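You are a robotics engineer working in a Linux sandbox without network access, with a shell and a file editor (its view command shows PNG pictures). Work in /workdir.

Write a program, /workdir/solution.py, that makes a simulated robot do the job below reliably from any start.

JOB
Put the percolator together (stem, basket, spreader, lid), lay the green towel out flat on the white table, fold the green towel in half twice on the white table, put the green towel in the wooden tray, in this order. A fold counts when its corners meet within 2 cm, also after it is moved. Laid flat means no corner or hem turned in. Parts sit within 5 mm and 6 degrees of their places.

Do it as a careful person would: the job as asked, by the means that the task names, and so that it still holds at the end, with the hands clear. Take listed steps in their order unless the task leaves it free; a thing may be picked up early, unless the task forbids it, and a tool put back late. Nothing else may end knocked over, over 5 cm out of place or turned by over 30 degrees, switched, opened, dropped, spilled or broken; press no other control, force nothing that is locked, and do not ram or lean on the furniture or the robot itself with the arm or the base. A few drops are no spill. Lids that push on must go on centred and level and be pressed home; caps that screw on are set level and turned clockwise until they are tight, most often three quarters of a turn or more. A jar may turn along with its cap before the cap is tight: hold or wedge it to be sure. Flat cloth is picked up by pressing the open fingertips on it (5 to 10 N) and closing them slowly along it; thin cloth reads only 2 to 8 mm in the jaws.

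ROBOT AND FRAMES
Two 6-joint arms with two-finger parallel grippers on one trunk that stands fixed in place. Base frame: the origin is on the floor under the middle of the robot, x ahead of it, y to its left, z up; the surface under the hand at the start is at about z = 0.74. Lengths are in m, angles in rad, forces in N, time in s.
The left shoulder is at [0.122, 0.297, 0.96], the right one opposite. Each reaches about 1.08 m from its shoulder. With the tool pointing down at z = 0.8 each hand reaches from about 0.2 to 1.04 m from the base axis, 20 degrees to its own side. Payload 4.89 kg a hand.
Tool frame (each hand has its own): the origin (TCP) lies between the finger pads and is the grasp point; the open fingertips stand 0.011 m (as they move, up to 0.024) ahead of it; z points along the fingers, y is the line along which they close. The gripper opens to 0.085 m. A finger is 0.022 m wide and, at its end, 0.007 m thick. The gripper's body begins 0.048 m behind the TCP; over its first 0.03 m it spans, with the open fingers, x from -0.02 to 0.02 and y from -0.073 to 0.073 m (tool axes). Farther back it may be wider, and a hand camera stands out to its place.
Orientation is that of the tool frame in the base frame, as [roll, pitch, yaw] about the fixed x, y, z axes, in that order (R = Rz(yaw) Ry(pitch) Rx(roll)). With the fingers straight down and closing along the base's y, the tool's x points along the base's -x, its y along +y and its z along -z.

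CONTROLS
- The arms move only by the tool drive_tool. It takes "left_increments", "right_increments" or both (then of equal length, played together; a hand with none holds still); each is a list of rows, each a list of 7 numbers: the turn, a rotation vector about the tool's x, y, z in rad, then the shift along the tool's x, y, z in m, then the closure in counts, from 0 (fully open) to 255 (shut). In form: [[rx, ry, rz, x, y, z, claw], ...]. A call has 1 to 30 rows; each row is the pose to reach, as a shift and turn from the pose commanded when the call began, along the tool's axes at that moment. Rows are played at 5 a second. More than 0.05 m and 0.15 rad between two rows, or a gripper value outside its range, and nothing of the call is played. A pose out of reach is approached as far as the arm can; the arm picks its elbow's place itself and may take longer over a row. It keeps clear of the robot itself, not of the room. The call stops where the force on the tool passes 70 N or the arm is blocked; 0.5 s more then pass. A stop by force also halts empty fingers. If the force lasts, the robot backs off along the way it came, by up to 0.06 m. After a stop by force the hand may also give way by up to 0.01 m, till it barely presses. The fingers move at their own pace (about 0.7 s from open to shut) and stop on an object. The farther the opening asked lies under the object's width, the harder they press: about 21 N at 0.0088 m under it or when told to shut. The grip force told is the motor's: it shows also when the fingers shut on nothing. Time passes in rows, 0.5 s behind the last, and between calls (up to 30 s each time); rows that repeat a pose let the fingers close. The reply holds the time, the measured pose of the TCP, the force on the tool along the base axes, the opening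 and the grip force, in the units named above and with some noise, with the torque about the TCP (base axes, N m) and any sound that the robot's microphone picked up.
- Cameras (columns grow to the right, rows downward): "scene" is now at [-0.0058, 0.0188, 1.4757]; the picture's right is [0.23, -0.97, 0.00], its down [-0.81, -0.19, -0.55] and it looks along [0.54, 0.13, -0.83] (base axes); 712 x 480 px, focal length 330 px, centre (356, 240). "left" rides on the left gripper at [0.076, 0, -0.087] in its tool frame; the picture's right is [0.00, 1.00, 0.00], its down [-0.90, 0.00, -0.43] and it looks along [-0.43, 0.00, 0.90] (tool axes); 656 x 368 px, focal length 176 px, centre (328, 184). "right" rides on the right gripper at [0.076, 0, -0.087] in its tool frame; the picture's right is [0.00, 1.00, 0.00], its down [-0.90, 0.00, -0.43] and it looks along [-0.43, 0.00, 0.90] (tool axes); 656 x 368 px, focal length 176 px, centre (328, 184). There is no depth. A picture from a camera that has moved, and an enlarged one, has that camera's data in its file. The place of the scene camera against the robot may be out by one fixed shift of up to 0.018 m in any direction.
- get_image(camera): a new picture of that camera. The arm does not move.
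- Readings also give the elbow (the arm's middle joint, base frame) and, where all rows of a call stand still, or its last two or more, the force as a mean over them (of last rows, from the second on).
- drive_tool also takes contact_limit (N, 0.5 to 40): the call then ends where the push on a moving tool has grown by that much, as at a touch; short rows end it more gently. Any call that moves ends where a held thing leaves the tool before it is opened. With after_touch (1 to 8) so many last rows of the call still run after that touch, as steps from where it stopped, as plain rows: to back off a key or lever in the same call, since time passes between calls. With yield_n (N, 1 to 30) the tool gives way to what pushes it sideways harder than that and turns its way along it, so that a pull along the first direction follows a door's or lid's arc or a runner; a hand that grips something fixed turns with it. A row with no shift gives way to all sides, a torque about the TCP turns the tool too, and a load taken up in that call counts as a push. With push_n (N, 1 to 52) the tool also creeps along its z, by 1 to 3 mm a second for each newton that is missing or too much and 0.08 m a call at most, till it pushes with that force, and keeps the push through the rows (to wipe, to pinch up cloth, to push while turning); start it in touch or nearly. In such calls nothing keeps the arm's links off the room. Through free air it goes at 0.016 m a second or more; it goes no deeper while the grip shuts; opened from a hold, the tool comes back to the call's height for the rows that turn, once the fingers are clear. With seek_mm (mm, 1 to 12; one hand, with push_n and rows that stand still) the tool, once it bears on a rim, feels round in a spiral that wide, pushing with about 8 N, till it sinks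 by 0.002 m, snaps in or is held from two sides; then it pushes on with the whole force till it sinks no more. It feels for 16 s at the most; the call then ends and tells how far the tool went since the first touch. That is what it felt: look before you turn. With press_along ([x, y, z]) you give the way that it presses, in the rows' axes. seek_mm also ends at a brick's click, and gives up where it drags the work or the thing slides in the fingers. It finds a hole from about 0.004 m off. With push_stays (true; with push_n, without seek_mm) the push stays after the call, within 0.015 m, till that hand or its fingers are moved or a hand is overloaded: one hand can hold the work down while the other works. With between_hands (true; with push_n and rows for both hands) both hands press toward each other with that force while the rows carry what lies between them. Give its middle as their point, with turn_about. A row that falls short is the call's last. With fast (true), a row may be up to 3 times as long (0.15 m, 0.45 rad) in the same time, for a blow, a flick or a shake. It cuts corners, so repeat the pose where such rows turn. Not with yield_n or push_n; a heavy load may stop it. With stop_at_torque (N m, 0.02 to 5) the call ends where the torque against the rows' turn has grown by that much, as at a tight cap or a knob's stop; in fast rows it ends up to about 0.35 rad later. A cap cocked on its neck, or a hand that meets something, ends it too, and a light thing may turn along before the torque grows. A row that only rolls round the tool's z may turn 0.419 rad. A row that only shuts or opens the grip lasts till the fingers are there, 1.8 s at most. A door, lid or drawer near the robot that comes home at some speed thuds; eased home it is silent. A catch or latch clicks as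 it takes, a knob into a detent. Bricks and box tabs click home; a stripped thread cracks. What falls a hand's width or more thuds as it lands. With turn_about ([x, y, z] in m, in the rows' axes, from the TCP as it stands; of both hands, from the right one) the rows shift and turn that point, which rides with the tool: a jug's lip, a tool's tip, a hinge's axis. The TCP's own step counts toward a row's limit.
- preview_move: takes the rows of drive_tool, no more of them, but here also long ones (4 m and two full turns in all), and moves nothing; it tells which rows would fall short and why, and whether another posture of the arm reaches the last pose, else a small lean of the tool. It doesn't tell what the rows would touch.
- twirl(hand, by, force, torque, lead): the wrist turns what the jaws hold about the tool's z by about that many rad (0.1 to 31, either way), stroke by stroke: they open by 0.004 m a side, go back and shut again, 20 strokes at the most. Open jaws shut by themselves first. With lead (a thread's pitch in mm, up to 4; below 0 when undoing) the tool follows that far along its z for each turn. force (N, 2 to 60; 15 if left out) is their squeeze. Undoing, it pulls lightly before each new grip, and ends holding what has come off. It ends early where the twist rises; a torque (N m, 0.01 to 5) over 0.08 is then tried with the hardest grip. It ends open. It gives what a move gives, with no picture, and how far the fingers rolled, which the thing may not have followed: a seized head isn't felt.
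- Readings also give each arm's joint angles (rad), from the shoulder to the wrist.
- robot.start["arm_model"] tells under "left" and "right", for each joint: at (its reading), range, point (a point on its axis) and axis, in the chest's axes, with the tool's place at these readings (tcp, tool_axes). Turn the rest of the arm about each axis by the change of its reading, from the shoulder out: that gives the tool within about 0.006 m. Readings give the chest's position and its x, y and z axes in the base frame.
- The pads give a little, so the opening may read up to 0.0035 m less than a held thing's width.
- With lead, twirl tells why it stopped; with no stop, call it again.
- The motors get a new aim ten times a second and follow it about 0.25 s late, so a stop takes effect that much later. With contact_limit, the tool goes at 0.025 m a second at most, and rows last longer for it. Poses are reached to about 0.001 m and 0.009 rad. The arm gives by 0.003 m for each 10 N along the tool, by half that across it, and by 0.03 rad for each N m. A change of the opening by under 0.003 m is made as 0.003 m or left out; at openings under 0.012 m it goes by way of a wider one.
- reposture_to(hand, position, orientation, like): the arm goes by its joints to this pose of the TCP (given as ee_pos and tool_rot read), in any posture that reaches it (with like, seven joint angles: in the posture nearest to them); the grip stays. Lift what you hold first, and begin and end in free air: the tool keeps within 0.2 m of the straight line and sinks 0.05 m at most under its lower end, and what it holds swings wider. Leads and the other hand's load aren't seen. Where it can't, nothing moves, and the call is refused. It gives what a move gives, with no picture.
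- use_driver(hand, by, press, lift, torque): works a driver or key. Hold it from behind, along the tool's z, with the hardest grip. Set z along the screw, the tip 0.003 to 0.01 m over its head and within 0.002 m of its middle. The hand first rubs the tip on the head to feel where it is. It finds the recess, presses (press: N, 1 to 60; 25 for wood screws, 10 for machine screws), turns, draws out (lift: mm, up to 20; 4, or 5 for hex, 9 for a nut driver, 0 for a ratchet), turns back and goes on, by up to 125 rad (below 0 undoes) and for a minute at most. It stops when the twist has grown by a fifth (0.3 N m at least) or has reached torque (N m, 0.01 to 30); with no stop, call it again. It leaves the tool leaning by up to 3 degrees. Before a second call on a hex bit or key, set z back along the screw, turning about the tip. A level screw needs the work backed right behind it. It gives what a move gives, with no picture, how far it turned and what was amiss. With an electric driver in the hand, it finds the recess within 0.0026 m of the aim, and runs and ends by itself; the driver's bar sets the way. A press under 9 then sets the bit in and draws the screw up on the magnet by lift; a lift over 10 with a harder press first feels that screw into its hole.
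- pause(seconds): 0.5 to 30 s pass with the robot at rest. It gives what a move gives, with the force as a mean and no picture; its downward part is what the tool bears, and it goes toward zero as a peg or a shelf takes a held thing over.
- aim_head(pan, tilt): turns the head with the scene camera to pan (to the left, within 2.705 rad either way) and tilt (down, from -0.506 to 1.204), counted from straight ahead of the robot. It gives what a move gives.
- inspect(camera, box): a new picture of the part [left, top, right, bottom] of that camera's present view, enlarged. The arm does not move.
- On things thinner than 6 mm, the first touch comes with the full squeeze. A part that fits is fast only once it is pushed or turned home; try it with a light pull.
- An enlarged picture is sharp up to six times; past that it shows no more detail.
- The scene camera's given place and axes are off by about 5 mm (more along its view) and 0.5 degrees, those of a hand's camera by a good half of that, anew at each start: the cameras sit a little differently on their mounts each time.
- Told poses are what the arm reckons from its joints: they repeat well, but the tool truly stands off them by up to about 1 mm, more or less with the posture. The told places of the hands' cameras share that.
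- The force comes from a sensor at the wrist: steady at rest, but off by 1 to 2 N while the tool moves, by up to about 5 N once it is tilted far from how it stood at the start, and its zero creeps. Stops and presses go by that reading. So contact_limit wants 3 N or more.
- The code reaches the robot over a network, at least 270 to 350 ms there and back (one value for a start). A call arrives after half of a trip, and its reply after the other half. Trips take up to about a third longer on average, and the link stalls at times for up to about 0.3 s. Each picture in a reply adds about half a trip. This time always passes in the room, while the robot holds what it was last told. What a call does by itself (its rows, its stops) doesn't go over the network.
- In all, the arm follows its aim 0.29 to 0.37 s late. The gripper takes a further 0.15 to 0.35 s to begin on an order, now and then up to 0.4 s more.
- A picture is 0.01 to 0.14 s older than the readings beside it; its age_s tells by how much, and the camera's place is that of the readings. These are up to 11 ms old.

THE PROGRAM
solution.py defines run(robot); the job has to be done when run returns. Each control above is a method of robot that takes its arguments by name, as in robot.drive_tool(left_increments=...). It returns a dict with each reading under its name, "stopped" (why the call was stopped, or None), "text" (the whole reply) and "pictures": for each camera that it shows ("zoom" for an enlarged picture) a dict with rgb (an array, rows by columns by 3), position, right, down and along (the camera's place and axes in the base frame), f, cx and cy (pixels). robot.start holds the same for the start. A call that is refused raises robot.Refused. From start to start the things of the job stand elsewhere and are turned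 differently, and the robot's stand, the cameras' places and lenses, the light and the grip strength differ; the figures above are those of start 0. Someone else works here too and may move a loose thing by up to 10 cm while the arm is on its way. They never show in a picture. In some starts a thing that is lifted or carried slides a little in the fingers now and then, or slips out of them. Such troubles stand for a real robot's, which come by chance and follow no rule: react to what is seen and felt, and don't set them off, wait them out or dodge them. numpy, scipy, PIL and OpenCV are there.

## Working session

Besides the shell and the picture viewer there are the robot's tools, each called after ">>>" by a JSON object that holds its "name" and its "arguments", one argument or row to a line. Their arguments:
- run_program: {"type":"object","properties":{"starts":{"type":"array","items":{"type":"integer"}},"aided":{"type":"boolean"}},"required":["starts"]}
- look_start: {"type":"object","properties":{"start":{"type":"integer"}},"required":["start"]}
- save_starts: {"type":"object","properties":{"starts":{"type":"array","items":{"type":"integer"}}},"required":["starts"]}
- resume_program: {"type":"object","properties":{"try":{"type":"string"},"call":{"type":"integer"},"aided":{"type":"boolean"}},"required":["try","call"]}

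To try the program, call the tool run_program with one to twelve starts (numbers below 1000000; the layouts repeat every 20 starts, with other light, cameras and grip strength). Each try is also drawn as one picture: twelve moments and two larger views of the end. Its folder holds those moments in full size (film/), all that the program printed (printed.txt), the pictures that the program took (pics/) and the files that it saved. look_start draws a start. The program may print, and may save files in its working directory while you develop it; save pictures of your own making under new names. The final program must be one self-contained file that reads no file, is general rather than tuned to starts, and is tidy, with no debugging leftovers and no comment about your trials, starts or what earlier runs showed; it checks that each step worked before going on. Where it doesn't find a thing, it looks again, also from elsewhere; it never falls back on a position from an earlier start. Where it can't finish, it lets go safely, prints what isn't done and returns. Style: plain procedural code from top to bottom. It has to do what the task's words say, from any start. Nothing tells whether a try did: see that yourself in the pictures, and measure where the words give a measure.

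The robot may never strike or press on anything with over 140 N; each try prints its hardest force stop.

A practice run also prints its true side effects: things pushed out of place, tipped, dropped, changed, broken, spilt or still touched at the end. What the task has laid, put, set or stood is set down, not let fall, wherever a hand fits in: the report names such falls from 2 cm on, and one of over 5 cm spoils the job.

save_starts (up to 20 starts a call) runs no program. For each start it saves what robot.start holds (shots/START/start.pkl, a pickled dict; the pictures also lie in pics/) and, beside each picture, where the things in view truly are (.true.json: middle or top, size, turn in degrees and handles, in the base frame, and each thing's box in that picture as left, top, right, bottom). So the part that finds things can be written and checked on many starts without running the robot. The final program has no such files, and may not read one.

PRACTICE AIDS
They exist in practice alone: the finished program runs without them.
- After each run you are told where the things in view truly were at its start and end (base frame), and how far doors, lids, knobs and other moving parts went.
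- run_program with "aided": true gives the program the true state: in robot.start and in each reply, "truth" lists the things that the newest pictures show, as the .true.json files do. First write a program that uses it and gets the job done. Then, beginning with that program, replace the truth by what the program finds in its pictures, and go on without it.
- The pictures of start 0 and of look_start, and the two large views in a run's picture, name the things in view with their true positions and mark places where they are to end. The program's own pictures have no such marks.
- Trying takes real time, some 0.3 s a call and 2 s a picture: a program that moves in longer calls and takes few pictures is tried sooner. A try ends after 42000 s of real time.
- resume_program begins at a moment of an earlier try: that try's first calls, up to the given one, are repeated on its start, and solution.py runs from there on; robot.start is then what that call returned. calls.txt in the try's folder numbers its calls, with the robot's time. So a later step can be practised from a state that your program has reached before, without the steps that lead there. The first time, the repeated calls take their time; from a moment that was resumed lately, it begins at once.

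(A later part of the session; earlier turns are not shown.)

```bash
cd /workdir && grep -H beyond runs/105_*/log.txt | awk '{printf "%s %s %s\n",substr($1,15,3),substr($1,27),$NF}' | awk '{a[$1]=a[$1]" "$2":"$3} END{for(k in a)print k,a[k]}' | sort; for s in 220 230 231 232 236; do echo == $s; grep -E "LOOK|FLAT|FOLDED|AWAY|step|stopped|pack #|near hem|sheet|CARRY|taut [0-9]" runs/105_start$s/log.txt | cut -c1-165; done
```

```text
220  348:0.038 409:0.036 481:0.037 541:0.036
223  206:0.045 266:0.011
226  208:0.037 268:0.037
228  187:0.049 247:0.037
230  206:0.034 266:0.009
231  185:0.020 260:0.022 320:0.035 533:0.021 606:0.050
232  196:0.035 256:0.010 619:0.045
233  185:0.027 246:0.047
235  206:0.034 266:0.023
236  317:0.035 379:0.034 440:0.037
238  185:0.032 245:0.022
== 220
 53  113/101   stopped: stopped in row 5 (left hand): the force on the tool changed by as much as was asked; the commanded pose now lies on the row's line, as far al
 74  154/141   stopped: stopped in row 5 (left hand): the force on the tool changed by as much as was asked; the commanded pose now lies on the row's line, as far al
 93  187/172   stopped: stopped in row 7 (left hand): the force on the tool changed by as much as was asked; the commanded pose now lies on the row's line, as far al
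 94  194/183   stopped: stopped in row 3 (left hand): it sank and bears again, or is held from two sides; the commanded pose is now the measured one (0.016 0.001 (1.
100  204/195   stopped: stopped in row 8 (left hand): the force on the tool changed by as much as was asked; the commanded pose now lies on the row's line, as far al
120  257/297   stopped: stopped in row 6 (left hand): the force on the tool changed by as much as was asked; the commanded pose now lies on the row's line, as far al
121  262/307   stopped: stopped in row 3 (left hand): it sank and bears again, or is held from two sides; the commanded pose is now the measured one (0.007 0.010 (-0
129  276/321 LOOK 0 #42 spread 0.282
152  343/574   stopped: stopped in row 5 (right hand): the force on the tool changed by as much as was asked; the commanded pose now lies on the row's line, as far a
152  343/574   taut 0.408 (1.300 -3.000 0.100) (-0.700 1.800 -0.200) 0.0031 0.0031
171  383/735   stopped: stopped in row 5 (right hand): the force on the tool changed by as much as was asked; the commanded pose now lies on the row's line, as far a
171  383/735   taut 0.223 (1.900 -2.100 0.100) (-1.300 1.800 0.000) 0.0031 0.0024
183  407/823 LOOK 1 #46 spread 0.680
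183  407/823   near hem 0.764 [ 0.5296 -0.0009] [0.5552 0.2822]
207  475/1006   stopped: stopped in row 7 (right hand): the force on the tool changed by as much as was asked; the commanded pose now lies on the row's line, as far 
207  475/1006   taut 0.504 (2.100 -2.200 0.900) (-1.300 1.600 -0.100) 0.0024 0.0024
226  518/1152   stopped: stopped in row 3 (left hand): the force on the tool changed by as much as was asked; the commanded pose now lies on the row's line, as far a
226  518/1152   taut 0.350 (-0.600 -3.200 0.200) (1.200 1.500 0.200) 0.0024 0.0024
245  558/1297   stopped: stopped in row 11 (left hand): the force on the tool changed by as much as was asked; the commanded pose now lies on the row's line, as far 
245  558/1297   taut 0.471 (1.900 -2.400 -0.100) (-0.600 1.000 -0.200) 0.0024 0.0036
264  604/1459   stopped: stopped in row 7 (right hand): the force on the tool changed by as much as was asked; the commanded pose now lies on the row's line, as far 
264  604/1459   taut 0.343 (1.000 -2.300 0.700) (-0.200 1.100 -0.300) 0.0024 0.0024
281  633/1541 LOOK 2 #54 spread 0.292
305  704/1727   stopped: stopped in row 5 (right hand): the force on the tool changed by as much as was asked; the commanded pose now lies on the row's line, as far 
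305  704/1727   taut 0.493 (0.900 -1.500 0.000) (-0.500 1.100 0.200) 0.0024 0.0024
324  745/1872   stopped: stopped in row 5 (right hand): the force on the tool changed by as much as was asked; the commanded pose now lies on the row's line, as far 
324  745/1872   taut 0.260 (-0.500 -2.700 -0.400) (1.100 1.200 0.400) 0.0024 0.0024
336  768/1947 LOOK 3 #58 spread 0.912
336  768/1947   near hem 0.954 [ 0.5423 -0.0346] [0.5227 0.2614]
336  768/1947   sheet c1: 2 z 2 b0.04 h0.11 s22 | c0: 2 z 1 b0.06 h0.17 s19 | c3:17 z 1 b0.86 h0.46 s15 | c2: 1 z 4 b0.00 h0.03 s10 | 0.960 0.754
376  875/2217 LOOK 4 #64 spread 0.941
376  875/2217   near hem 0.957 [ 0.5024 -0.023 ] [0.5096 0.2737]
376  875/2218   sheet c1: 1 z 3 b0.04 h0.05 s10 | c0: 1 z 1 b0.05 h0.16 s14 | c3:17 z 1 b0.85 h0.46 s 8 | c2: 1 z 1 b0.01 h0.03 s 7 | 1.000 0.749
397  934/2276 LOOK 5 #70 spread 0.945
397  934/2276   near hem 0.954 [0.5567 0.0004] [0.5531 0.2982]
397  934/2276   sheet c1: 1 z 4 b0.04 h0.09 s 9 | c0: 0 z 1 b0.06 h0.22 s14 | c3:17 z 1 b0.86 h0.47 s 9 | c2: 2 z 1 b0.01 h0.03 s 7 | 0.990 0.748
437 1033/2511 LOOK 6 #76 spread 0.941
437 1033/2511   near hem 0.951 [ 0.5337 -0.0406] [0.5295 0.2534]
437 1033/2512   sheet c0: 0 z 1 b0.13 h0.14 s 5 | c1: 1 z 3 b0.01 h0.02 s11 | c2: 1 z 3 b0.00 h0.06 s 6 | c3:11 z10 b0.79 h0.40 s14 | 0.990 0.751
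458 1093/2565 LOOK 7 #82 spread 0.948
458 1093/2565   near hem 0.950 [0.463  0.0135] [0.4738 0.3106]
458 1093/2566   sheet c0: 1 z 2 b0.14 h0.14 s 3 | c1: 1 z 3 b0.00 h0.03 s12 | c2: 2 z 2 b0.00 h0.06 s 6 | c3:10 z10 b0.77 h0.37 s12 | 1.000 0.751
469 1115/2593 LOOK 8 #84 spread 0.948
469 1115/2594   near hem 0.951 [ 0.5167 -0.0271] [0.5191 0.2697]
469 1115/2594   sheet c0: 1 z 2 b0.17 h0.18 s 5 | c1: 0 z 3 b0.00 h0.03 s12 | c2: 1 z 3 b0.01 h0.06 s 5 | c3:10 z10 b0.79 h0.39 s12 | 0.990 0.751
509 1214/2840 LOOK 9 #90 spread 0.948
509 1214/2840   near hem 0.954 [ 0.5325 -0.0346] [0.5305 0.2618]
509 1214/2841   sheet c1: 3 z 3 b0.14 h0.08 s 8 | c0: 1 z 1 b0.09 h0.09 s16 | c3: 5 z 1 b0.43 h0.19 s 5 | c2: 2 z 1 b0.00 h0.06 s11 | 0.980 0.750
529 1266/2892 LOOK 10 #96 spread 0.954
529 1266/2892   near hem 0.955 [ 0.5646 -0.0185] [0.5558 0.2783]
529 1266/2893   sheet c1: 2 z 4 b0.10 h0.08 s 7 | c0: 1 z 1 b0.05 h0.05 s12 | c3: 5 z 1 b0.46 h0.20 s 3 | c2: 2 z 1 b0.00 h0.03 s10 | 1.000 0.748
529 1266/2893 FLAT [[1019,-8,741],[565,-18,744],[555,274,741],[1008,282,741]] open 1.000 top 0.748 d01,02,03,12,13,23 (454 542 290 292 535 453)
562 1350/3130   pack #105 [297. 294. 225. 225.] fill 0.979
572 1380/3158   pack #109 [297. 295. 225. 225.] fill 0.982
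582 1407/3232   pack #111 [300. 296. 224. 227.] fill 0.971
604 1453/3370   pack #116 [224. 296. 226. 164.] fill 1.321
621 1491/3505   pack #122 [229. 231. 146. 145.] fill 0.961
628 1510/3524   pack #125 [229. 231. 147. 145.] fill 0.966
628 1510/3524   step [-0.0012  0.0041]
628 1510/3524 FOLDED [[794,346,741],[796,345,742],[799,344,744],[790,345,756]] open 0.260 top 0.760 d01,02,03,12,13,23 (2 6 15 3 15 15)
631 1520/3530 CARRY [0.4559 0.0908] -1.292 -1.292 0.030
642 1546/3595   pack #128 [232. 229. 145. 148.] fill 0.951
642 1546/3595   step [-0.0015  0.0059]
642 1546/3595 CARRY [0.4559 0.0908] -1.292 -1.292 0.030
665 1595/3772   pack #134 [221. 226. 141. 147.] fill 0.955
665 1595/3772   step [-0.0023  0.0086]
665 1595/3772 AWAY [[435,-221,746],[435,-218,747],[436,-215,749],[440,-225,762]] open 0.250 top 0.776 d01,02,03,12,13,23 (3 6 17 3 17 16)
== 230
 51  109/100   stopped: stopped in row 6 (left hand): the force on the tool changed by as much as was asked; the commanded pose now lies on the row's line, as far al
 93  188/170   stopped: stopped in row 5 (left hand): the force on the tool changed by as much as was asked; the commanded pose now lies on the row's line, as far al
112  226/207   stopped: stopped in row 20 (left hand): the force on the tool changed by as much as was asked; the commanded pose now lies on the row's line, as far a
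131  261/241   stopped: stopped in row 10 (left hand): the force on the tool changed by as much as was asked; the commanded pose now lies on the row's line, as far a
132  263/248   stopped: stopped in row 6 (left hand): the force on the tool changed by as much as was asked; the commanded pose now lies on the row's line, as far al
140  278/262 LOOK 0 #48 spread 0.280
163  344/496   stopped: stopped in row 6 (right hand): the force on the tool changed by as much as was asked; the commanded pose now lies on the row's line, as far a
163  344/496   taut 0.422 (1.800 -2.000 -0.700) (-1.900 2.300 0.200) 0.0023 0.0029
182  388/675   stopped: stopped in row 6 (left hand): the force on the tool changed by as much as was asked; the commanded pose now lies on the row's line, as far al
182  388/675   taut 0.267 (0.900 -1.700 0.100) (-2.100 2.200 0.000) 0.0023 0.0023
194  414/755 LOOK 1 #52 spread 0.892
194  414/755   near hem 0.951 [ 0.5285 -0.0699] [0.5371 0.2244]
194  414/756   sheet c2: 1 z 1 b0.00 h0.02 s11 | c3: 1 z 3 b0.11 h0.93 s22 | c0: 1 z 1 b0.05 h0.14 s23 | c1: 6 z14 b0.19 h0.09 s11 | 0.950 0.770
234  520/1033 LOOK 2 #58 spread 0.939
234  520/1033   near hem 0.960 [ 0.5236 -0.0836] [0.5216 0.212 ]
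234  520/1034   sheet c2: 2 z 1 b0.01 h0.03 s11 | c3: 1 z 2 b0.15 h0.10 s 8 | c0: 1 z 2 b0.01 h0.05 s 7 | c1: 3 z11 b0.07 h0.04 s 8 | 1.000 0.751
254  573/1088 LOOK 3 #64 spread 0.946
254  573/1088   near hem 0.954 [ 0.4757 -0.0519] [0.4839 0.2451]
254  573/1088   sheet c2: 1 z 1 b0.01 h0.04 s 6 | c3: 1 z 3 b0.04 h0.04 s 8 | c0: 0 z 3 b0.01 h0.05 s 7 | c1: 5 z11 b0.08 h0.06 s 5 | 0.980 0.751
254  573/1088 FLAT [[934,243,743],[483,240,751],[475,-52,741],[928,-50,743]] open 0.980 top 0.751 d01,02,03,12,13,23 (451 545 293 292 531 453)
287  656/1315   pack #73 [298. 294. 226. 222.] fill 0.979
297  686/1344   pack #77 [298. 294. 226. 222.] fill 0.982
306  712/1391   pack #79 [300. 294. 220. 224.] fill 0.974
328  759/1555   pack #84 [230. 294. 230. 163.] fill 1.287
344  797/1683   pack #90 [226. 224. 149. 147.] fill 0.950
351  817/1700   pack #93 [226. 223. 149. 146.] fill 0.953
351  817/1700   step [0.0031 0.0077]
351  817/1700 FOLDED [[781,246,751],[786,243,753],[784,250,742],[786,241,741]] open 0.260 top 0.760 d01,02,03,12,13,23 (6 10 12 13 12 9)
354  827/1706 CARRY [0.7609 0.038 ] -1.590 -1.990 0.020
364  852/1753   pack #96 [226. 226. 147. 148.] fill 0.960
364  852/1753   step [0.0034 0.0074]
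364  852/1753 CARRY [0.7609 0.038 ] -1.590 -1.990 0.020
386  904/1927   pack #102 [217. 226. 146. 150.] fill 0.961
386  904/1927   step [0.0024 0.0127]
412  966/2106 LOOK 0 #108 spread 0.313
436 1034/2313   stopped: stopped in row 6 (right hand): the force on the tool changed by as much as was asked; the commanded pose now lies on the row's line, as far 
436 1034/2313   taut 0.337 (2.300 -0.900 -0.900) (-1.300 0.500 -0.300) 0.0023 0.0029
455 1076/2498   stopped: stopped in row 4 (left hand): the force on the tool changed by as much as was asked; the commanded pose now lies on the row's line, as far a
455 1076/2498   taut 0.191 (1.600 -1.000 -0.300) (-2.300 0.900 -0.200) 0.0023 0.0040
467 1102/2584 LOOK 1 #112 spread 0.472
491 1175/2797   stopped: stopped in row 7 (left hand): the force on the tool changed by as much as was asked; the commanded pose now lies on the row's line, as far a
491 1175/2797   taut 0.499 (1.900 -1.200 -0.900) (-2.500 0.800 -0.500) 0.0023 0.0023
510 1219/2956   stopped: stopped in row 5 (right hand): the force on the tool changed by as much as was asked; the commanded pose now lies on the row's line, as far 
510 1219/2956   taut 0.221 (-0.900 -0.500 -1.900) (-0.600 0.900 0.000) 0.0023 0.0023
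522 1245/3038 LOOK 2 #116 spread 0.648
522 1245/3038   near hem 0.556 [0.5178 0.0356] [0.5386 0.2906]
546 1316/3249   stopped: stopped in row 7 (right hand): the force on the tool changed by as much as was asked; the commanded pose now lies on the row's line, as far 
546 1316/3249   taut 0.498 (0.800 -1.500 -1.300) (-2.200 1.400 -0.400) 0.0023 0.0023
565 1359/3382   stopped: stopped in row 8 (left hand): the force on the tool changed by as much as was asked; the commanded pose now lies on the row's line, as far a
565 1359/3382   taut 0.262 (1.800 -0.800 -0.500) (-2.100 0.100 -0.700) 0.0023 0.0023
577 1382/3464 LOOK 3 #120 spread 0.555
577 1382/3465   near hem 0.433 [ 0.5118 -0.055 ] [0.5688 0.1841]
601 1450/3670   stopped: stopped in row 8 (right hand): the force on the tool changed by as much as was asked; the commanded pose now lies on the row's line, as far 
601 1450/3670   taut 0.491 (2.600 -1.100 -1.300) (-3.000 1.400 0.000) 0.0023 0.0023
620 1496/3859   stopped: stopped in row 8 (right hand): the force on the tool changed by as much as was asked; the commanded pose now lies on the row's line, as far 
620 1496/3859   taut 0.255 (-0.600 -0.200 -1.600) (-0.600 0.200 0.000) 0.0023 0.0023
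632 1519/3945 LOOK 4 #124 spread 0.642
632 1519/3945   near hem 0.656 [ 0.5808 -0.0384] [0.5361 0.2259]
656 1592/4195   stopped: stopped in row 5 (right hand): the force on the tool changed by as much as was asked; the commanded pose now lies on the row's line, as far 
656 1592/4195   taut 0.472 (2.100 -0.800 -0.700) (-2.800 1.400 0.000) 0.0029 0.0029
== 231
 51  108/96   stopped: stopped in row 5 (left hand): the force on the tool changed by as much as was asked; the commanded pose now lies on the row's line, as far alo
 72  148/133   stopped: stopped in row 5 (left hand): the force on the tool changed by as much as was asked; the commanded pose now lies on the row's line, as far al
 91  188/171   stopped: stopped in row 19 (left hand): the force on the tool changed by as much as was asked; the commanded pose now lies on the row's line, as far a
110  226/206   stopped: stopped in row 6 (left hand): the force on the tool changed by as much as was asked; the commanded pose now lies on the row's line, as far al
111  231/222   stopped: stopped in row 3 (left hand): it sank and bears again, or is held from two sides; the commanded pose is now the measured one (0.007 0.010 (1.
119  246/239 LOOK 0 #39 spread 0.286
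142  319/539   stopped: stopped in row 7 (right hand): the force on the tool changed by as much as was asked; the commanded pose now lies on the row's line, as far a
142  319/539   taut 0.434 (1.700 -1.900 0.000) (-0.900 1.900 -0.400) 0.0031 0.0028
161  363/713   stopped: stopped in row 4 (left hand): the force on the tool changed by as much as was asked; the commanded pose now lies on the row's line, as far al
161  363/713   taut 0.240 (1.100 -0.200 0.100) (-0.900 0.800 -0.400) 0.0025 0.0025
173  388/801 LOOK 1 #43 spread 0.782
173  388/801   near hem 0.916 [ 0.529  -0.1471] [0.5589 0.1483]
213  494/1099 LOOK 2 #49 spread 0.932
213  494/1099   near hem 0.890 [ 0.492  -0.1587] [0.4872 0.1393]
213  494/1100   sheet c2: 1 z 8 b0.01 h0.06 s 9 | c3: 1 z 3 b0.07 h0.10 s10 | c0: 1 z 1 b0.02 h0.16 s27 | c1:27 z17 b0.18 h0.66 s25 | 0.990 0.757
236  572/1184 LOOK 3 #55 spread 0.944
236  572/1184   near hem 0.941 [ 0.4458 -0.1233] [0.4522 0.1763]
236  572/1184   sheet c2: 1 z 7 b0.00 h0.03 s 5 | c3: 0 z 3 b0.05 h0.05 s11 | c0: 1 z 1 b0.02 h0.04 s 3 | c1:10 z27 b0.01 h0.03 s14 | 0.990 0.767
248  596/1226 LOOK 4 #57 spread 0.889
248  596/1227   near hem 0.942 [ 0.503 -0.151] [0.5005 0.1473]
248  596/1227   sheet c2: 1 z 8 b0.01 h0.18 s35 | c3:25 z 3 b0.95 h0.85 s31 | c0: 1 z 1 b0.02 h0.04 s 1 | c1: 8 z28 b0.01 h0.05 s16 | 0.940 0.768
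288  703/1511 LOOK 5 #63 spread 0.944
288  703/1512   near hem 0.950 [ 0.5104 -0.1384] [0.5107 0.156 ]
288  703/1512   sheet c3: 1 z 1 b0.19 h0.11 s 8 | c2: 2 z 1 b0.00 h0.03 s 7 | c1: 3 z 1 b0.03 h0.04 s 7 | c0: 0 z 2 b0.02 h0.11 s11 | 0.990 0.748
308  755/1559 LOOK 6 #69 spread 0.948
308  755/1560   near hem 0.952 [ 0.51   -0.1392] [0.511  0.1565]
308  755/1560   sheet c3: 0 z 1 b0.29 h0.14 s 9 | c2: 1 z 1 b0.00 h0.03 s 6 | c1: 2 z 1 b0.03 h0.03 s 6 | c0: 0 z 2 b0.02 h0.08 s 9 | 0.990 0.747
308  755/1560 FLAT [[511,158,742],[966,146,741],[960,-150,741],[511,-135,741]] open 0.990 top 0.747 d01,02,03,12,13,23 (455 544 293 296 534 449)
341  836/1784   pack #78 [294. 296. 226. 224.] fill 0.981
351  865/1813   pack #82 [294. 300. 226. 224.] fill 0.974
360  891/1880   pack #84 [294. 298. 224. 226.] fill 0.982
381  937/2020   pack #89 [222. 300. 226. 161.] fill 1.289
397  975/2146   pack #95 [227. 227. 148. 146.] fill 0.937
404  994/2163   pack #98 [227. 229. 146. 148.] fill 0.941
404  994/2163   step [0.0028 0.0116]
404  994/2163 FOLDED [[789,220,747],[777,224,751],[787,219,741],[780,220,743]] open 0.260 top 0.762 d01,02,03,12,13,23 (13 6 9 15 9 7)
407 1004/2169 CARRY [ 0.5661 -0.0316] -1.833 -1.833 0.030
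417 1028/2212   pack #101 [229. 227. 149. 148.] fill 0.934
417 1028/2212   step [0.0025 0.0128]
423 1044/2223 LOOK 0 #104 spread 0.232
444 1102/2398 LOOK 1 #107 spread 0.232
465 1159/2564 LOOK 2 #110 spread 0.239
489 1236/2814   stopped: stopped in row 4 (right hand): the force on the tool changed by as much as was asked; the commanded pose now lies on the row's line, as far 
489 1236/2814   taut 0.428 (2.300 -1.400 0.300) (-1.600 2.100 0.500) 0.0037 0.0025
509 1286/3012   stopped: stopped in row 8 (left hand): the force on the tool changed by as much as was asked; the commanded pose now lies on the row's line, as far a
509 1286/3012   taut 0.235 (1.400 0.200 0.300) (-0.600 0.800 0.600) 0.0031 0.0028
521 1312/3098 LOOK 3 #114 spread 0.835
521 1312/3098   near hem 0.945 [ 0.5316 -0.1646] [0.529 0.132]
562 1420/3381 LOOK 4 #120 spread 0.935
562 1420/3382   near hem 0.950 [ 0.4952 -0.1565] [0.4891 0.1405]
562 1420/3382   sheet c2: 2 z 8 b0.00 h0.05 s13 | c3: 0 z 1 b0.01 h0.09 s14 | c0: 2 z16 b0.04 h0.05 s 5 | c1: 1 z 1 b0.16 h0.07 s 7 | 0.990 0.756
582 1472/3434 LOOK 5 #126 spread 0.945
582 1472/3434   near hem 0.945 [ 0.4416 -0.1132] [0.4495 0.1851]
582 1472/3434   sheet c2: 3 z 7 b0.00 h0.06 s 6 | c3: 0 z 1 b0.02 h0.05 s12 | c0: 1 z10 b0.01 h0.04 s 4 | c1: 1 z 1 b0.26 h0.12 s 6 | 0.980 0.750
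594 1496/3475 LOOK 6 #128 spread 0.935
594 1496/3475   near hem 0.950 [ 0.5014 -0.1469] [0.5053 0.1507]
594 1496/3475   sheet c2: 3 z 8 b0.00 h0.03 s15 | c3: 1 z 1 b0.20 h0.10 s10 | c0: 1 z10 b0.02 h0.03 s 4 | c1: 1 z 1 b0.15 h0.07 s 7 | 0.990 0.750
594 1496/3475 FLAT [[960,148,750],[505,148,741],[502,-142,748],[942,-140,741]] open 0.990 top 0.750 d01,02,03,12,13,23 (455 542 288 290 523 440)
627 1582/3704   pack #137 [297. 297. 225. 226.] fill 0.973
637 1612/3733   pack #141 [298. 296. 224. 225.] fill 0.973
646 1638/3774   pack #143 [300. 294. 224. 224.] fill 0.984
668 1684/3931   pack #148 [223. 295. 224. 166.] fill 1.321
685 1722/4086   pack #154 [227. 225. 147. 146.] fill 0.956
692 1741/4110   pack #157 [229. 231. 148. 148.] fill 0.971
692 1741/4110   step [-0.0015  0.0083]
692 1741/4110 FOLDED [[811,260,744],[820,245,743],[816,255,742],[813,255,741]] open 0.260 top 0.759 d01,02,03,12,13,23 (17 7 6 10 12 3)
695 1751/4117 CARRY [ 0.5661 -0.0316] -1.833 -1.833 0.030
706 1777/4190   pack #160 [227. 229. 148. 151.] fill 0.940
706 1777/4190   step [-0.0013  0.0112]
706 1777/4190 CARRY [ 0.5661 -0.0316] -1.833 -1.833 0.030
== 232
 51  108/98   stopped: stopped in row 5 (left hand): the force on the tool changed by as much as was asked; the commanded pose now lies on the row's line, as far alo
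 72  149/137   stopped: stopped in row 5 (left hand): the force on the tool changed by as much as was asked; the commanded pose now lies on the row's line, as far al
 91  190/177   stopped: stopped in row 19 (left hand): the force on the tool changed by as much as was asked; the commanded pose now lies on the row's line, as far a
110  226/210   stopped: stopped in row 7 (left hand): the force on the tool changed by as much as was asked; the commanded pose now lies on the row's line, as far al
111  236/235   stopped: stopped in row 3 (left hand): it sank and bears again, or is held from two sides; the commanded pose is now the measured one (0.007 0.031 (-0
119  250/248 LOOK 0 #39 spread 0.281
142  317/488   stopped: stopped in row 5 (right hand): the force on the tool changed by as much as was asked; the commanded pose now lies on the row's line, as far a
142  317/488   taut 0.346 (1.200 -2.600 -0.200) (-1.900 2.700 0.100) 0.0033 0.0027
161  361/675   stopped: stopped in row 8 (right hand): the force on the tool changed by as much as was asked; the commanded pose now lies on the row's line, as far a
161  361/675   taut 0.260 (1.700 -1.200 0.100) (-1.800 1.700 -0.300) 0.0027 0.0033
173  386/747 LOOK 1 #43 spread 0.814
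173  386/748   near hem 0.925 [ 0.5401 -0.0752] [0.5992 0.2078]
184  407/781 LOOK 2 #45 spread 0.903
184  407/782   near hem 0.944 [ 0.502  -0.1398] [0.505  0.1543]
184  407/782   sheet c2: 1 z 1 b0.01 h0.07 s28 | c3: 0 z 7 b0.79 h0.50 s22 | c0: 1 z 1 b0.02 h0.07 s17 | c1: 3 z 1 b0.01 h0.02 s 8 | 0.960 0.758
224  511/1063 LOOK 3 #51 spread 0.926
224  511/1063   near hem 0.955 [ 0.4952 -0.1562] [0.4908 0.1385]
224  511/1064   sheet c2: 1 z 3 b0.01 h0.05 s12 | c3: 7 z12 b0.45 h0.21 s13 | c0: 1 z 1 b0.03 h0.05 s 3 | c1: 3 z 1 b0.46 h0.19 s10 | 0.980 0.752
244  565/1114 LOOK 4 #57 spread 0.930
244  565/1114   near hem 0.954 [ 0.458  -0.1254] [0.4625 0.1698]
244  565/1114   sheet c2: 1 z 3 b0.00 h0.06 s 9 | c3: 4 z11 b0.06 h0.05 s15 | c0: 1 z 1 b0.03 h0.05 s 5 | c1: 1 z 1 b0.46 h0.19 s 8 | 1.000 0.751
244  565/1114 FLAT [[915,167,741],[463,168,741],[460,-124,743],[904,-120,751]] open 1.000 top 0.751 d01,02,03,12,13,23 (452 540 287 292 526 444)
277  650/1345   pack #66 [295. 304. 221. 225.] fill 0.982
287  680/1374   pack #70 [295. 302. 221. 226.] fill 0.981
297  708/1429   pack #72 [300. 304. 220. 220.] fill 0.990
318  753/1567   pack #77 [227. 304. 224. 160.] fill 1.320
334  790/1684   pack #83 [225. 223. 154. 153.] fill 0.965
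341  809/1700   pack #86 [223. 219. 153. 153.] fill 0.982
350  828/1713 LOOK 0 #91 spread 0.244
372  890/1893 LOOK 1 #94 spread 0.200
394  953/2081 LOOK 2 #97 spread 0.235
415 1014/2277 LOOK 3 #100 spread 0.229
439 1081/2523   stopped: stopped in row 8 (right hand): the force on the tool changed by as much as was asked; the commanded pose now lies on the row's line, as far 
439 1081/2523   taut 0.357 (0.400 -1.800 -0.400) (-1.900 2.300 0.200) 0.0024 0.0027
458 1127/2700   stopped: stopped in row 17 (right hand): the force on the tool changed by as much as was asked; the commanded pose now lies on the row's line, as far
458 1127/2700   taut 0.444 (-0.300 -1.200 -0.400) (-0.200 1.700 -0.600) 0.0024 0.0036
477 1168/2870   stopped: stopped in row 4 (right hand): the force on the tool changed by as much as was asked; the commanded pose now lies on the row's line, as far 
477 1168/2870   taut 0.308 (-1.300 -1.600 -0.300) (0.200 1.000 -0.400) 0.0024 0.0036
496 1215/3066   stopped: stopped in row 13 (left hand): the force on the tool changed by as much as was asked; the commanded pose now lies on the row's line, as far 
496 1215/3066   taut 0.359 (1.100 -2.000 -0.400) (-1.300 2.600 -0.700) 0.0024 0.0024
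513 1243/3152 LOOK 4 #108 spread 0.422
537 1309/3334   stopped: stopped in row 6 (left hand): the force on the tool changed by as much as was asked; the commanded pose now lies on the row's line, as far a
537 1309/3334   taut 0.456 (0.800 -1.400 -0.600) (-1.900 1.700 -0.400) 0.0045 0.0024
556 1350/3515   stopped: stopped in row 7 (left hand): the force on the tool changed by as much as was asked; the commanded pose now lies on the row's line, as far a
556 1350/3515   taut 0.376 (0.300 -1.600 -0.100) (-1.300 1.800 0.200) 0.0036 0.0024
575 1396/3691   stopped: stopped in row 28 (right hand): the force on the tool changed by as much as was asked; the commanded pose now lies on the row's line, as far
575 1396/3691   taut 0.513 (-1.000 -2.200 -0.700) (0.400 2.300 0.300) 0.0024 0.0024
595 1446/3869   stopped: stopped in row 6 (left hand): the force on the tool changed by as much as was asked; the commanded pose now lies on the row's line, as far a
595 1446/3869   taut 0.237 (1.700 -0.800 -0.800) (-2.500 0.900 0.200) 0.0024 0.0024
607 1470/3937 LOOK 5 #114 spread 0.797
607 1470/3938   near hem 0.937 [ 0.5272 -0.1576] [0.5339 0.1368]
647 1573/4266 LOOK 6 #120 spread 0.926
647 1573/4266   near hem 0.946 [ 0.4964 -0.1532] [0.4932 0.139 ]
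647 1573/4266   sheet c0: 3 z 2 b0.11 h0.18 s18 | c1:13 z 1 b0.85 h0.48 s16 | c2: 2 z 1 b0.01 h0.03 s 5 | c3: 1 z 7 b0.02 h0.15 s14 | 0.980 0.751
== 236
 53  108/101   stopped: stopped in row 5 (left hand): the force on the tool changed by as much as was asked; the commanded pose now lies on the row's line, as far al
 74  148/138   stopped: stopped in row 5 (left hand): the force on the tool changed by as much as was asked; the commanded pose now lies on the row's line, as far al
112  222/200   stopped: stopped in row 8 (left hand): the force on the tool changed by as much as was asked; the commanded pose now lies on the row's line, as far al
132  280/300   stopped: stopped in row 10 (left hand): the force on the tool changed by as much as was asked; the commanded pose now lies on the row's line, as far a
133  282/306   stopped: stopped in row 6 (left hand): the force on the tool changed by as much as was asked; the commanded pose now lies on the row's line, as far al
141  296/319 LOOK 0 #46 spread 0.282
164  364/597   stopped: stopped in row 6 (right hand): the force on the tool changed by as much as was asked; the commanded pose now lies on the row's line, as far a
164  364/597   taut 0.424 (1.100 0.100 0.200) (-1.600 1.600 -0.400) 0.0023 0.0023
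183  404/757   stopped: stopped in row 4 (left hand): the force on the tool changed by as much as was asked; the commanded pose now lies on the row's line, as far al
183  404/757   taut 0.244 (-0.100 0.400 0.000) (-1.300 0.200 0.400) 0.0023 0.0023
195  428/840 LOOK 1 #50 spread 0.777
195  428/841   near hem 0.806 [ 0.5287 -0.0868] [0.5564 0.201 ]
219  499/1063   stopped: stopped in row 5 (right hand): the force on the tool changed by as much as was asked; the commanded pose now lies on the row's line, as far 
219  499/1063   taut 0.494 (0.700 -0.300 -0.100) (-1.500 0.500 -0.200) 0.0029 0.0023
238  544/1246   stopped: stopped in row 8 (right hand): the force on the tool changed by as much as was asked; the commanded pose now lies on the row's line, as far 
238  544/1246   taut 0.259 (-0.300 1.600 0.700) (-0.300 0.400 -0.100) 0.0023 0.0023
250  567/1317 LOOK 2 #54 spread 0.695
250  567/1317   near hem 0.636 [ 0.5709 -0.0774] [0.5281 0.1934]
274  636/1538   stopped: stopped in row 9 (left hand): the force on the tool changed by as much as was asked; the commanded pose now lies on the row's line, as far a
274  636/1538   taut 0.471 (1.700 -0.400 0.400) (-1.600 1.000 -0.300) 0.0029 0.0023
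293  677/1688   stopped: stopped in row 9 (right hand): the force on the tool changed by as much as was asked; the commanded pose now lies on the row's line, as far 
293  677/1688   taut 0.259 (-0.300 1.100 0.600) (-0.300 0.700 0.400) 0.0023 0.0023
305  699/1761 LOOK 3 #58 spread 0.755
305  699/1762   near hem 0.927 [ 0.5768 -0.1257] [0.5305 0.1657]
346  804/2035 LOOK 4 #64 spread 0.937
346  804/2035   near hem 0.951 [ 0.5186 -0.0927] [0.5257 0.2037]
346  804/2036   sheet c2: 2 z 1 b0.02 h0.05 s10 | c3: 5 z 1 b0.68 h0.34 s17 | c0: 0 z 6 b0.02 h0.06 s 8 | c1: 1 z10 b0.01 h0.05 s 7 | 0.980 0.752
367  863/2085 LOOK 5 #70 spread 0.945
367  863/2085   near hem 0.949 [ 0.5538 -0.1144] [0.5699 0.1827]
367  863/2085   sheet c2: 2 z 1 b0.01 h0.06 s 8 | c3: 3 z 1 b0.69 h0.39 s13 | c0: 2 z 7 b0.01 h0.06 s 7 | c1: 1 z10 b0.00 h0.06 s 6 | 0.990 0.751
408  967/2344 LOOK 6 #76 spread 0.948
408  967/2344   near hem 0.944 [ 0.547  -0.0897] [0.5431 0.206 ]
408  967/2345   sheet c3: 0 z10 b0.10 h0.06 s 6 | c2: 1 z 4 b0.00 h0.02 s 5 | c1: 1 z 1 b0.09 h0.05 s 8 | c0: 2 z 1 b0.08 h0.16 s11 | 1.000 0.750
428 1019/2391 LOOK 7 #82 spread 0.953
428 1019/2391   near hem 0.946 [ 0.5462 -0.091 ] [0.5433 0.2062]
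428 1019/2392   sheet c3: 0 z 8 b0.02 h0.04 s 1 | c2: 1 z 4 b0.00 h0.04 s 4 | c1: 1 z 1 b0.12 h0.06 s 7 | c0: 3 z 1 b0.08 h0.14 s 8 | 1.000 0.748
428 1019/2392 FLAT [[542,206,741],[997,209,741],[1000,-86,744],[545,-87,748]] open 1.000 top 0.748 d01,02,03,12,13,23 (455 543 293 295 540 455)
461 1104/2618   pack #91 [296. 294. 226. 226.] fill 0.970
471 1134/2645   pack #95 [296. 292. 226. 224.] fill 0.976
480 1159/2711   pack #97 [294. 294. 228. 226.] fill 0.971
502 1205/2863   pack #102 [221. 295. 226. 160.] fill 1.349
518 1242/3009   pack #108 [226. 229. 148. 147.] fill 0.951
525 1261/3025   pack #111 [226. 228. 147. 146.] fill 0.962
525 1261/3025   step [0.0006 0.0068]
525 1261/3025 FOLDED [[796,221,743],[786,224,755],[794,219,741],[792,221,742]] open 0.260 top 0.756 d01,02,03,12,13,23 (15 3 4 16 14 3)
528 1270/3032 CARRY [0.7001 0.0148] -1.780 -1.780 0.030
538 1295/3081   pack #114 [226. 227. 149. 150.] fill 0.948
538 1295/3081   step [-0.0002  0.0102]
538 1295/3081 CARRY [0.7001 0.0148] -1.780 -1.780 0.030
561 1346/3262   pack #120 [217. 226. 145. 148.] fill 0.959
561 1346/3262   step [0.0008 0.0091]
561 1346/3262 AWAY [[536,-245,749],[535,-256,760],[537,-247,746],[537,-246,748]] open 0.250 top 0.767 d01,02,03,12,13,23 (15 3 1 16 15 2)
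```

```bash
cd /workdir && wc -l src/*.py && cat src/c_stem.py
```

```text
   253 src/a_motion.py
   260 src/b_seeing.py
   276 src/c_percolator.py
   113 src/c_stem.py
   169 src/d_cloth_seeing.py
   309 src/e_cloth_moves.py
   102 src/e_hems.py
   218 src/f_flatten.py
   262 src/g_fold.py
    51 src/z_run.py
  2013 total


# ---------------------------------------------------------------- a stem that has fallen over
# It lies on its foot's rim and its tip. The place of such a stem is under the middle of its foot, with the tip toward x.

FALLEN, FALLEN_FOOT = Rot.from_euler('y', 1.9).as_matrix(), 0.0427 * UP


def fallen_stem(every=1):
    points, tangents = circles((0.0451, 0.001))
    rod = np.array([[0, y, z] for y in (-0.004, 0.004) for z in np.linspace(0.03, 0.12, 22)])
    return np.vstack([points, rod])[::every] @ FALLEN.T + FALLEN_FOOT, np.vstack([tangents, 0 * rod + UP])[::every] @ FALLEN.T


def off_parts(xy):
    return np.min([np.linalg.norm(xy - S[name][:2], axis=-1) for name in ('pot', *ORDER[1:])], 0)


def search_fallen_stem(pics):
    """The three places round the draining board that look most like the fallen stem in all these pictures."""
    spots = S['board']['at'] + np.mgrid[-0.2:0.46:0.005, -0.3:0.3:0.005].reshape(2, -1).T
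    spots = spots[(off_parts(spots) > 0.05) & (inset(S['table'], spots) > 0.02)]
    spots = np.column_stack([spots, np.interp(inset(S['board'], spots), [-0.03, 0], [TABLE, BOARD])])
    turns = [np.array([0, 0, 0, *(dip * heading(a)), a]) for a in np.radians(np.arange(0, 360, 6)) for dip in (-0.03, 0.09)]
    views = [(pic, edges_of(pic)[1], open_view(pic, project(pic, spots + FALLEN_FOOT))) for pic in pics]
    scores, places = np.zeros((len(turns), len(spots))), []
    for k, turn in enumerate(turns):
        points, tangents = [part @ axes_at(turn).T for part in fallen_stem(4)]
        support, total = 0, 0.5
        for pic, field, seen in views:
            uv, ahead = [project(pic, spots[:, None] + p) for p in (points, points + 1e-4 * tangents)]
            sight = spots + FALLEN_FOOT - pic['position']
            weight = (seen * np.abs(sight @ np.cross(tangents[0], tangents[5])) / np.linalg.norm(sight, axis=1))[:, None]
            support -= weight * (sample(field, uv) @ [1, 1j] * np.exp(-2j * np.angle((ahead - uv) @ [1, 1j]))).real
            total += weight
        scores[k] = np.tanh(4 * support / total).mean(1)
    for _ in range(3):
        k, i = np.unravel_index(scores.argmax(), scores.shape)
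        places.append(shifted(turns[k], spots[i]))
        dbg('  fallen?', places[-1], scores.max())
        scores[:, np.linalg.norm(spots - spots[i], axis=1) < 0.04] = -1
    return places


def find_fallen_stem():
    """The middle of the fallen stem's foot and the point on its rod to take it by, once two close views agree; else None."""
    pics, seen = [], []
    for offset in ((-0.08, -0.1), (-0.05, 0.1), (0.07, 0.1), (0.2, 0.1), (0.32, 0.0), (0.18, -0.1), (0.1, -0.02)):
        travel('left', camera_over('left', S['board']['at'] + offset, 1.02, 0), 1.02)
        pics.append(picture('left'))
    for guess in search_fallen_stem(pics):
        middle = guess[:3] + [*(0.05 * heading(guess[5])), 0.04]
        for k in (1, -1, 0):
            travel('left', camera_over('left', middle[:2] - 0.05 * heading(guess[5] + k), OVER_POT + 0.02, 0), OVER_POT)
            guesses = [shifted(guess, [0, 0, 0, 0, 0, a]) for a in (-0.08, 0, 0.08)]
            place, share = find_shape(fallen_stem(), picture('left', middle, 0.1), guesses, (0.01, 0), [0.01, 0.01, 0.002, 0.02, 0.02, 0.1])
            points = place[:3] + (FALLEN_FOOT + np.outer([0, 0.085], FALLEN[:, 2])) @ axes_at(place).T
            dbg('  fallen #%d' % S['n'], *points, share)
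            if share > 0.45:
                for earlier in seen:
                    if apart(points[1], earlier[1]) < 0.008:
                        return (points + earlier) / 2
                seen.append(points)
    return None


def raise_stem():
    """Finds the fallen stem, takes it by its rod and stands it on a free spot. Where the hand has no room to lean,
    it first moves the stem. True if it was stood up."""
    def free(hand, q):
        return min(room(hand, q), off_pot(*body(hand, q), 0.06, 0.13), 0.025)
    for _ in range(3):
        lying = find_fallen_stem()
        if lying is None:
            break
        foot, rod = lying
        way, A = unit((rod - foot)[:2]), Rot.from_euler('yz', [math.acos(unit(rod - foot)[2]), bearing(rod - foot)]).as_matrix()

        def grip_at(yaw, lean, aside):
            q = pose((0, 0), 0, yaw, aside * perp(way) - lean * way)
            return shifted(q, rod + (0.008 - SHUT) * axes(q)[:, 2])
        grips = [(wrap(bearing(way) + flip), lean, aside) for flip in (np.pi, 0) for lean in np.arange(-0.25, 0.6, 0.1) for aside in (0, -0.25, 0.25)]
        yaw, lean, aside = max(grips, key=lambda g: 60 * free('left', grip_at(*g)) + g[1] - abs(g[2]) - 0.45 * (heading(g[0]) @ way > 0))
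        grip, stand = grip_at(yaw, lean, aside), lean > 0.1
        tilt, options = (max(0.25, 0.6 - lean) if stand else 1.9), []
        spots = S['board']['at'] + np.mgrid[0:0.31:0.02, -0.08:0.1:0.02].reshape(2, -1).T
        for spot in spots[(off_parts(spots) > 0.115) & (np.abs(inset(S['board'], spots)) > 0.045)]:
            for turn in np.arange(16) * np.pi / 8:
                B = Rot.from_euler('yz', [tilt, turn]).as_matrix()
                base = np.array([*spot, BOARD if inset(S['board'], spot) > 0 else TABLE])
                q = pose_of(base + 0.045 * math.sin(tilt) * UP + B @ A.T @ (grip[:3] - foot), B @ A.T @ axes(grip), 0)
                later = pose(spot, 0.87, -QUARTER) if stand else pose(q[:2], q[2], wrap(turn + np.pi), -0.4 * heading(turn))
                path = [q, later] + [at_height(grip + t * (q - grip), 1.0) for t in (0.3, 0.6, 1)]
                options.append((min(off_parts(q[:2]) - 0.08, *(free('left', p) for p in path)) - 0.002 * abs(q[3] - grip[3]), q, base))
        worth, goal, base = max(options, key=lambda o: o[0], default=(-1, 0, 0))
        dbg('  raise', yaw, lean, aside, free('left', grip), worth, goal, base)
        if min(worth, free('left', grip)) < -0.012:
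            break
        back = -axes(grip)[:, 2]
        travel('left', shifted(grip, 0.04 * back), 0.98, width=0.035, step=0.03)
        move({'left': grip}, step=0.005, contact_limit=5)
        set_jaws('left', 0)
        dbg_snap('left', 'rod')
        if holds('stem') and travel('left', shifted(goal, 0.03 * UP), 1.0, step=0.02, turn=0.1):
            move({'left': shifted(goal, -0.003 * UP)}, step=0.003, contact_limit=3)
            dbg_snap('left', 'down')
            S['stem'] = np.array([*base, 0, 0, 0])
        set_jaws('left', 0.03)
        move({'left': shifted(here('left'), -0.08 * axes(here('left'))[:, 2])}, step=0.01)
        move({'left': at_height(here('left'), 1.0)}, width=0.085)
        if stand:
            return True
    return False
```

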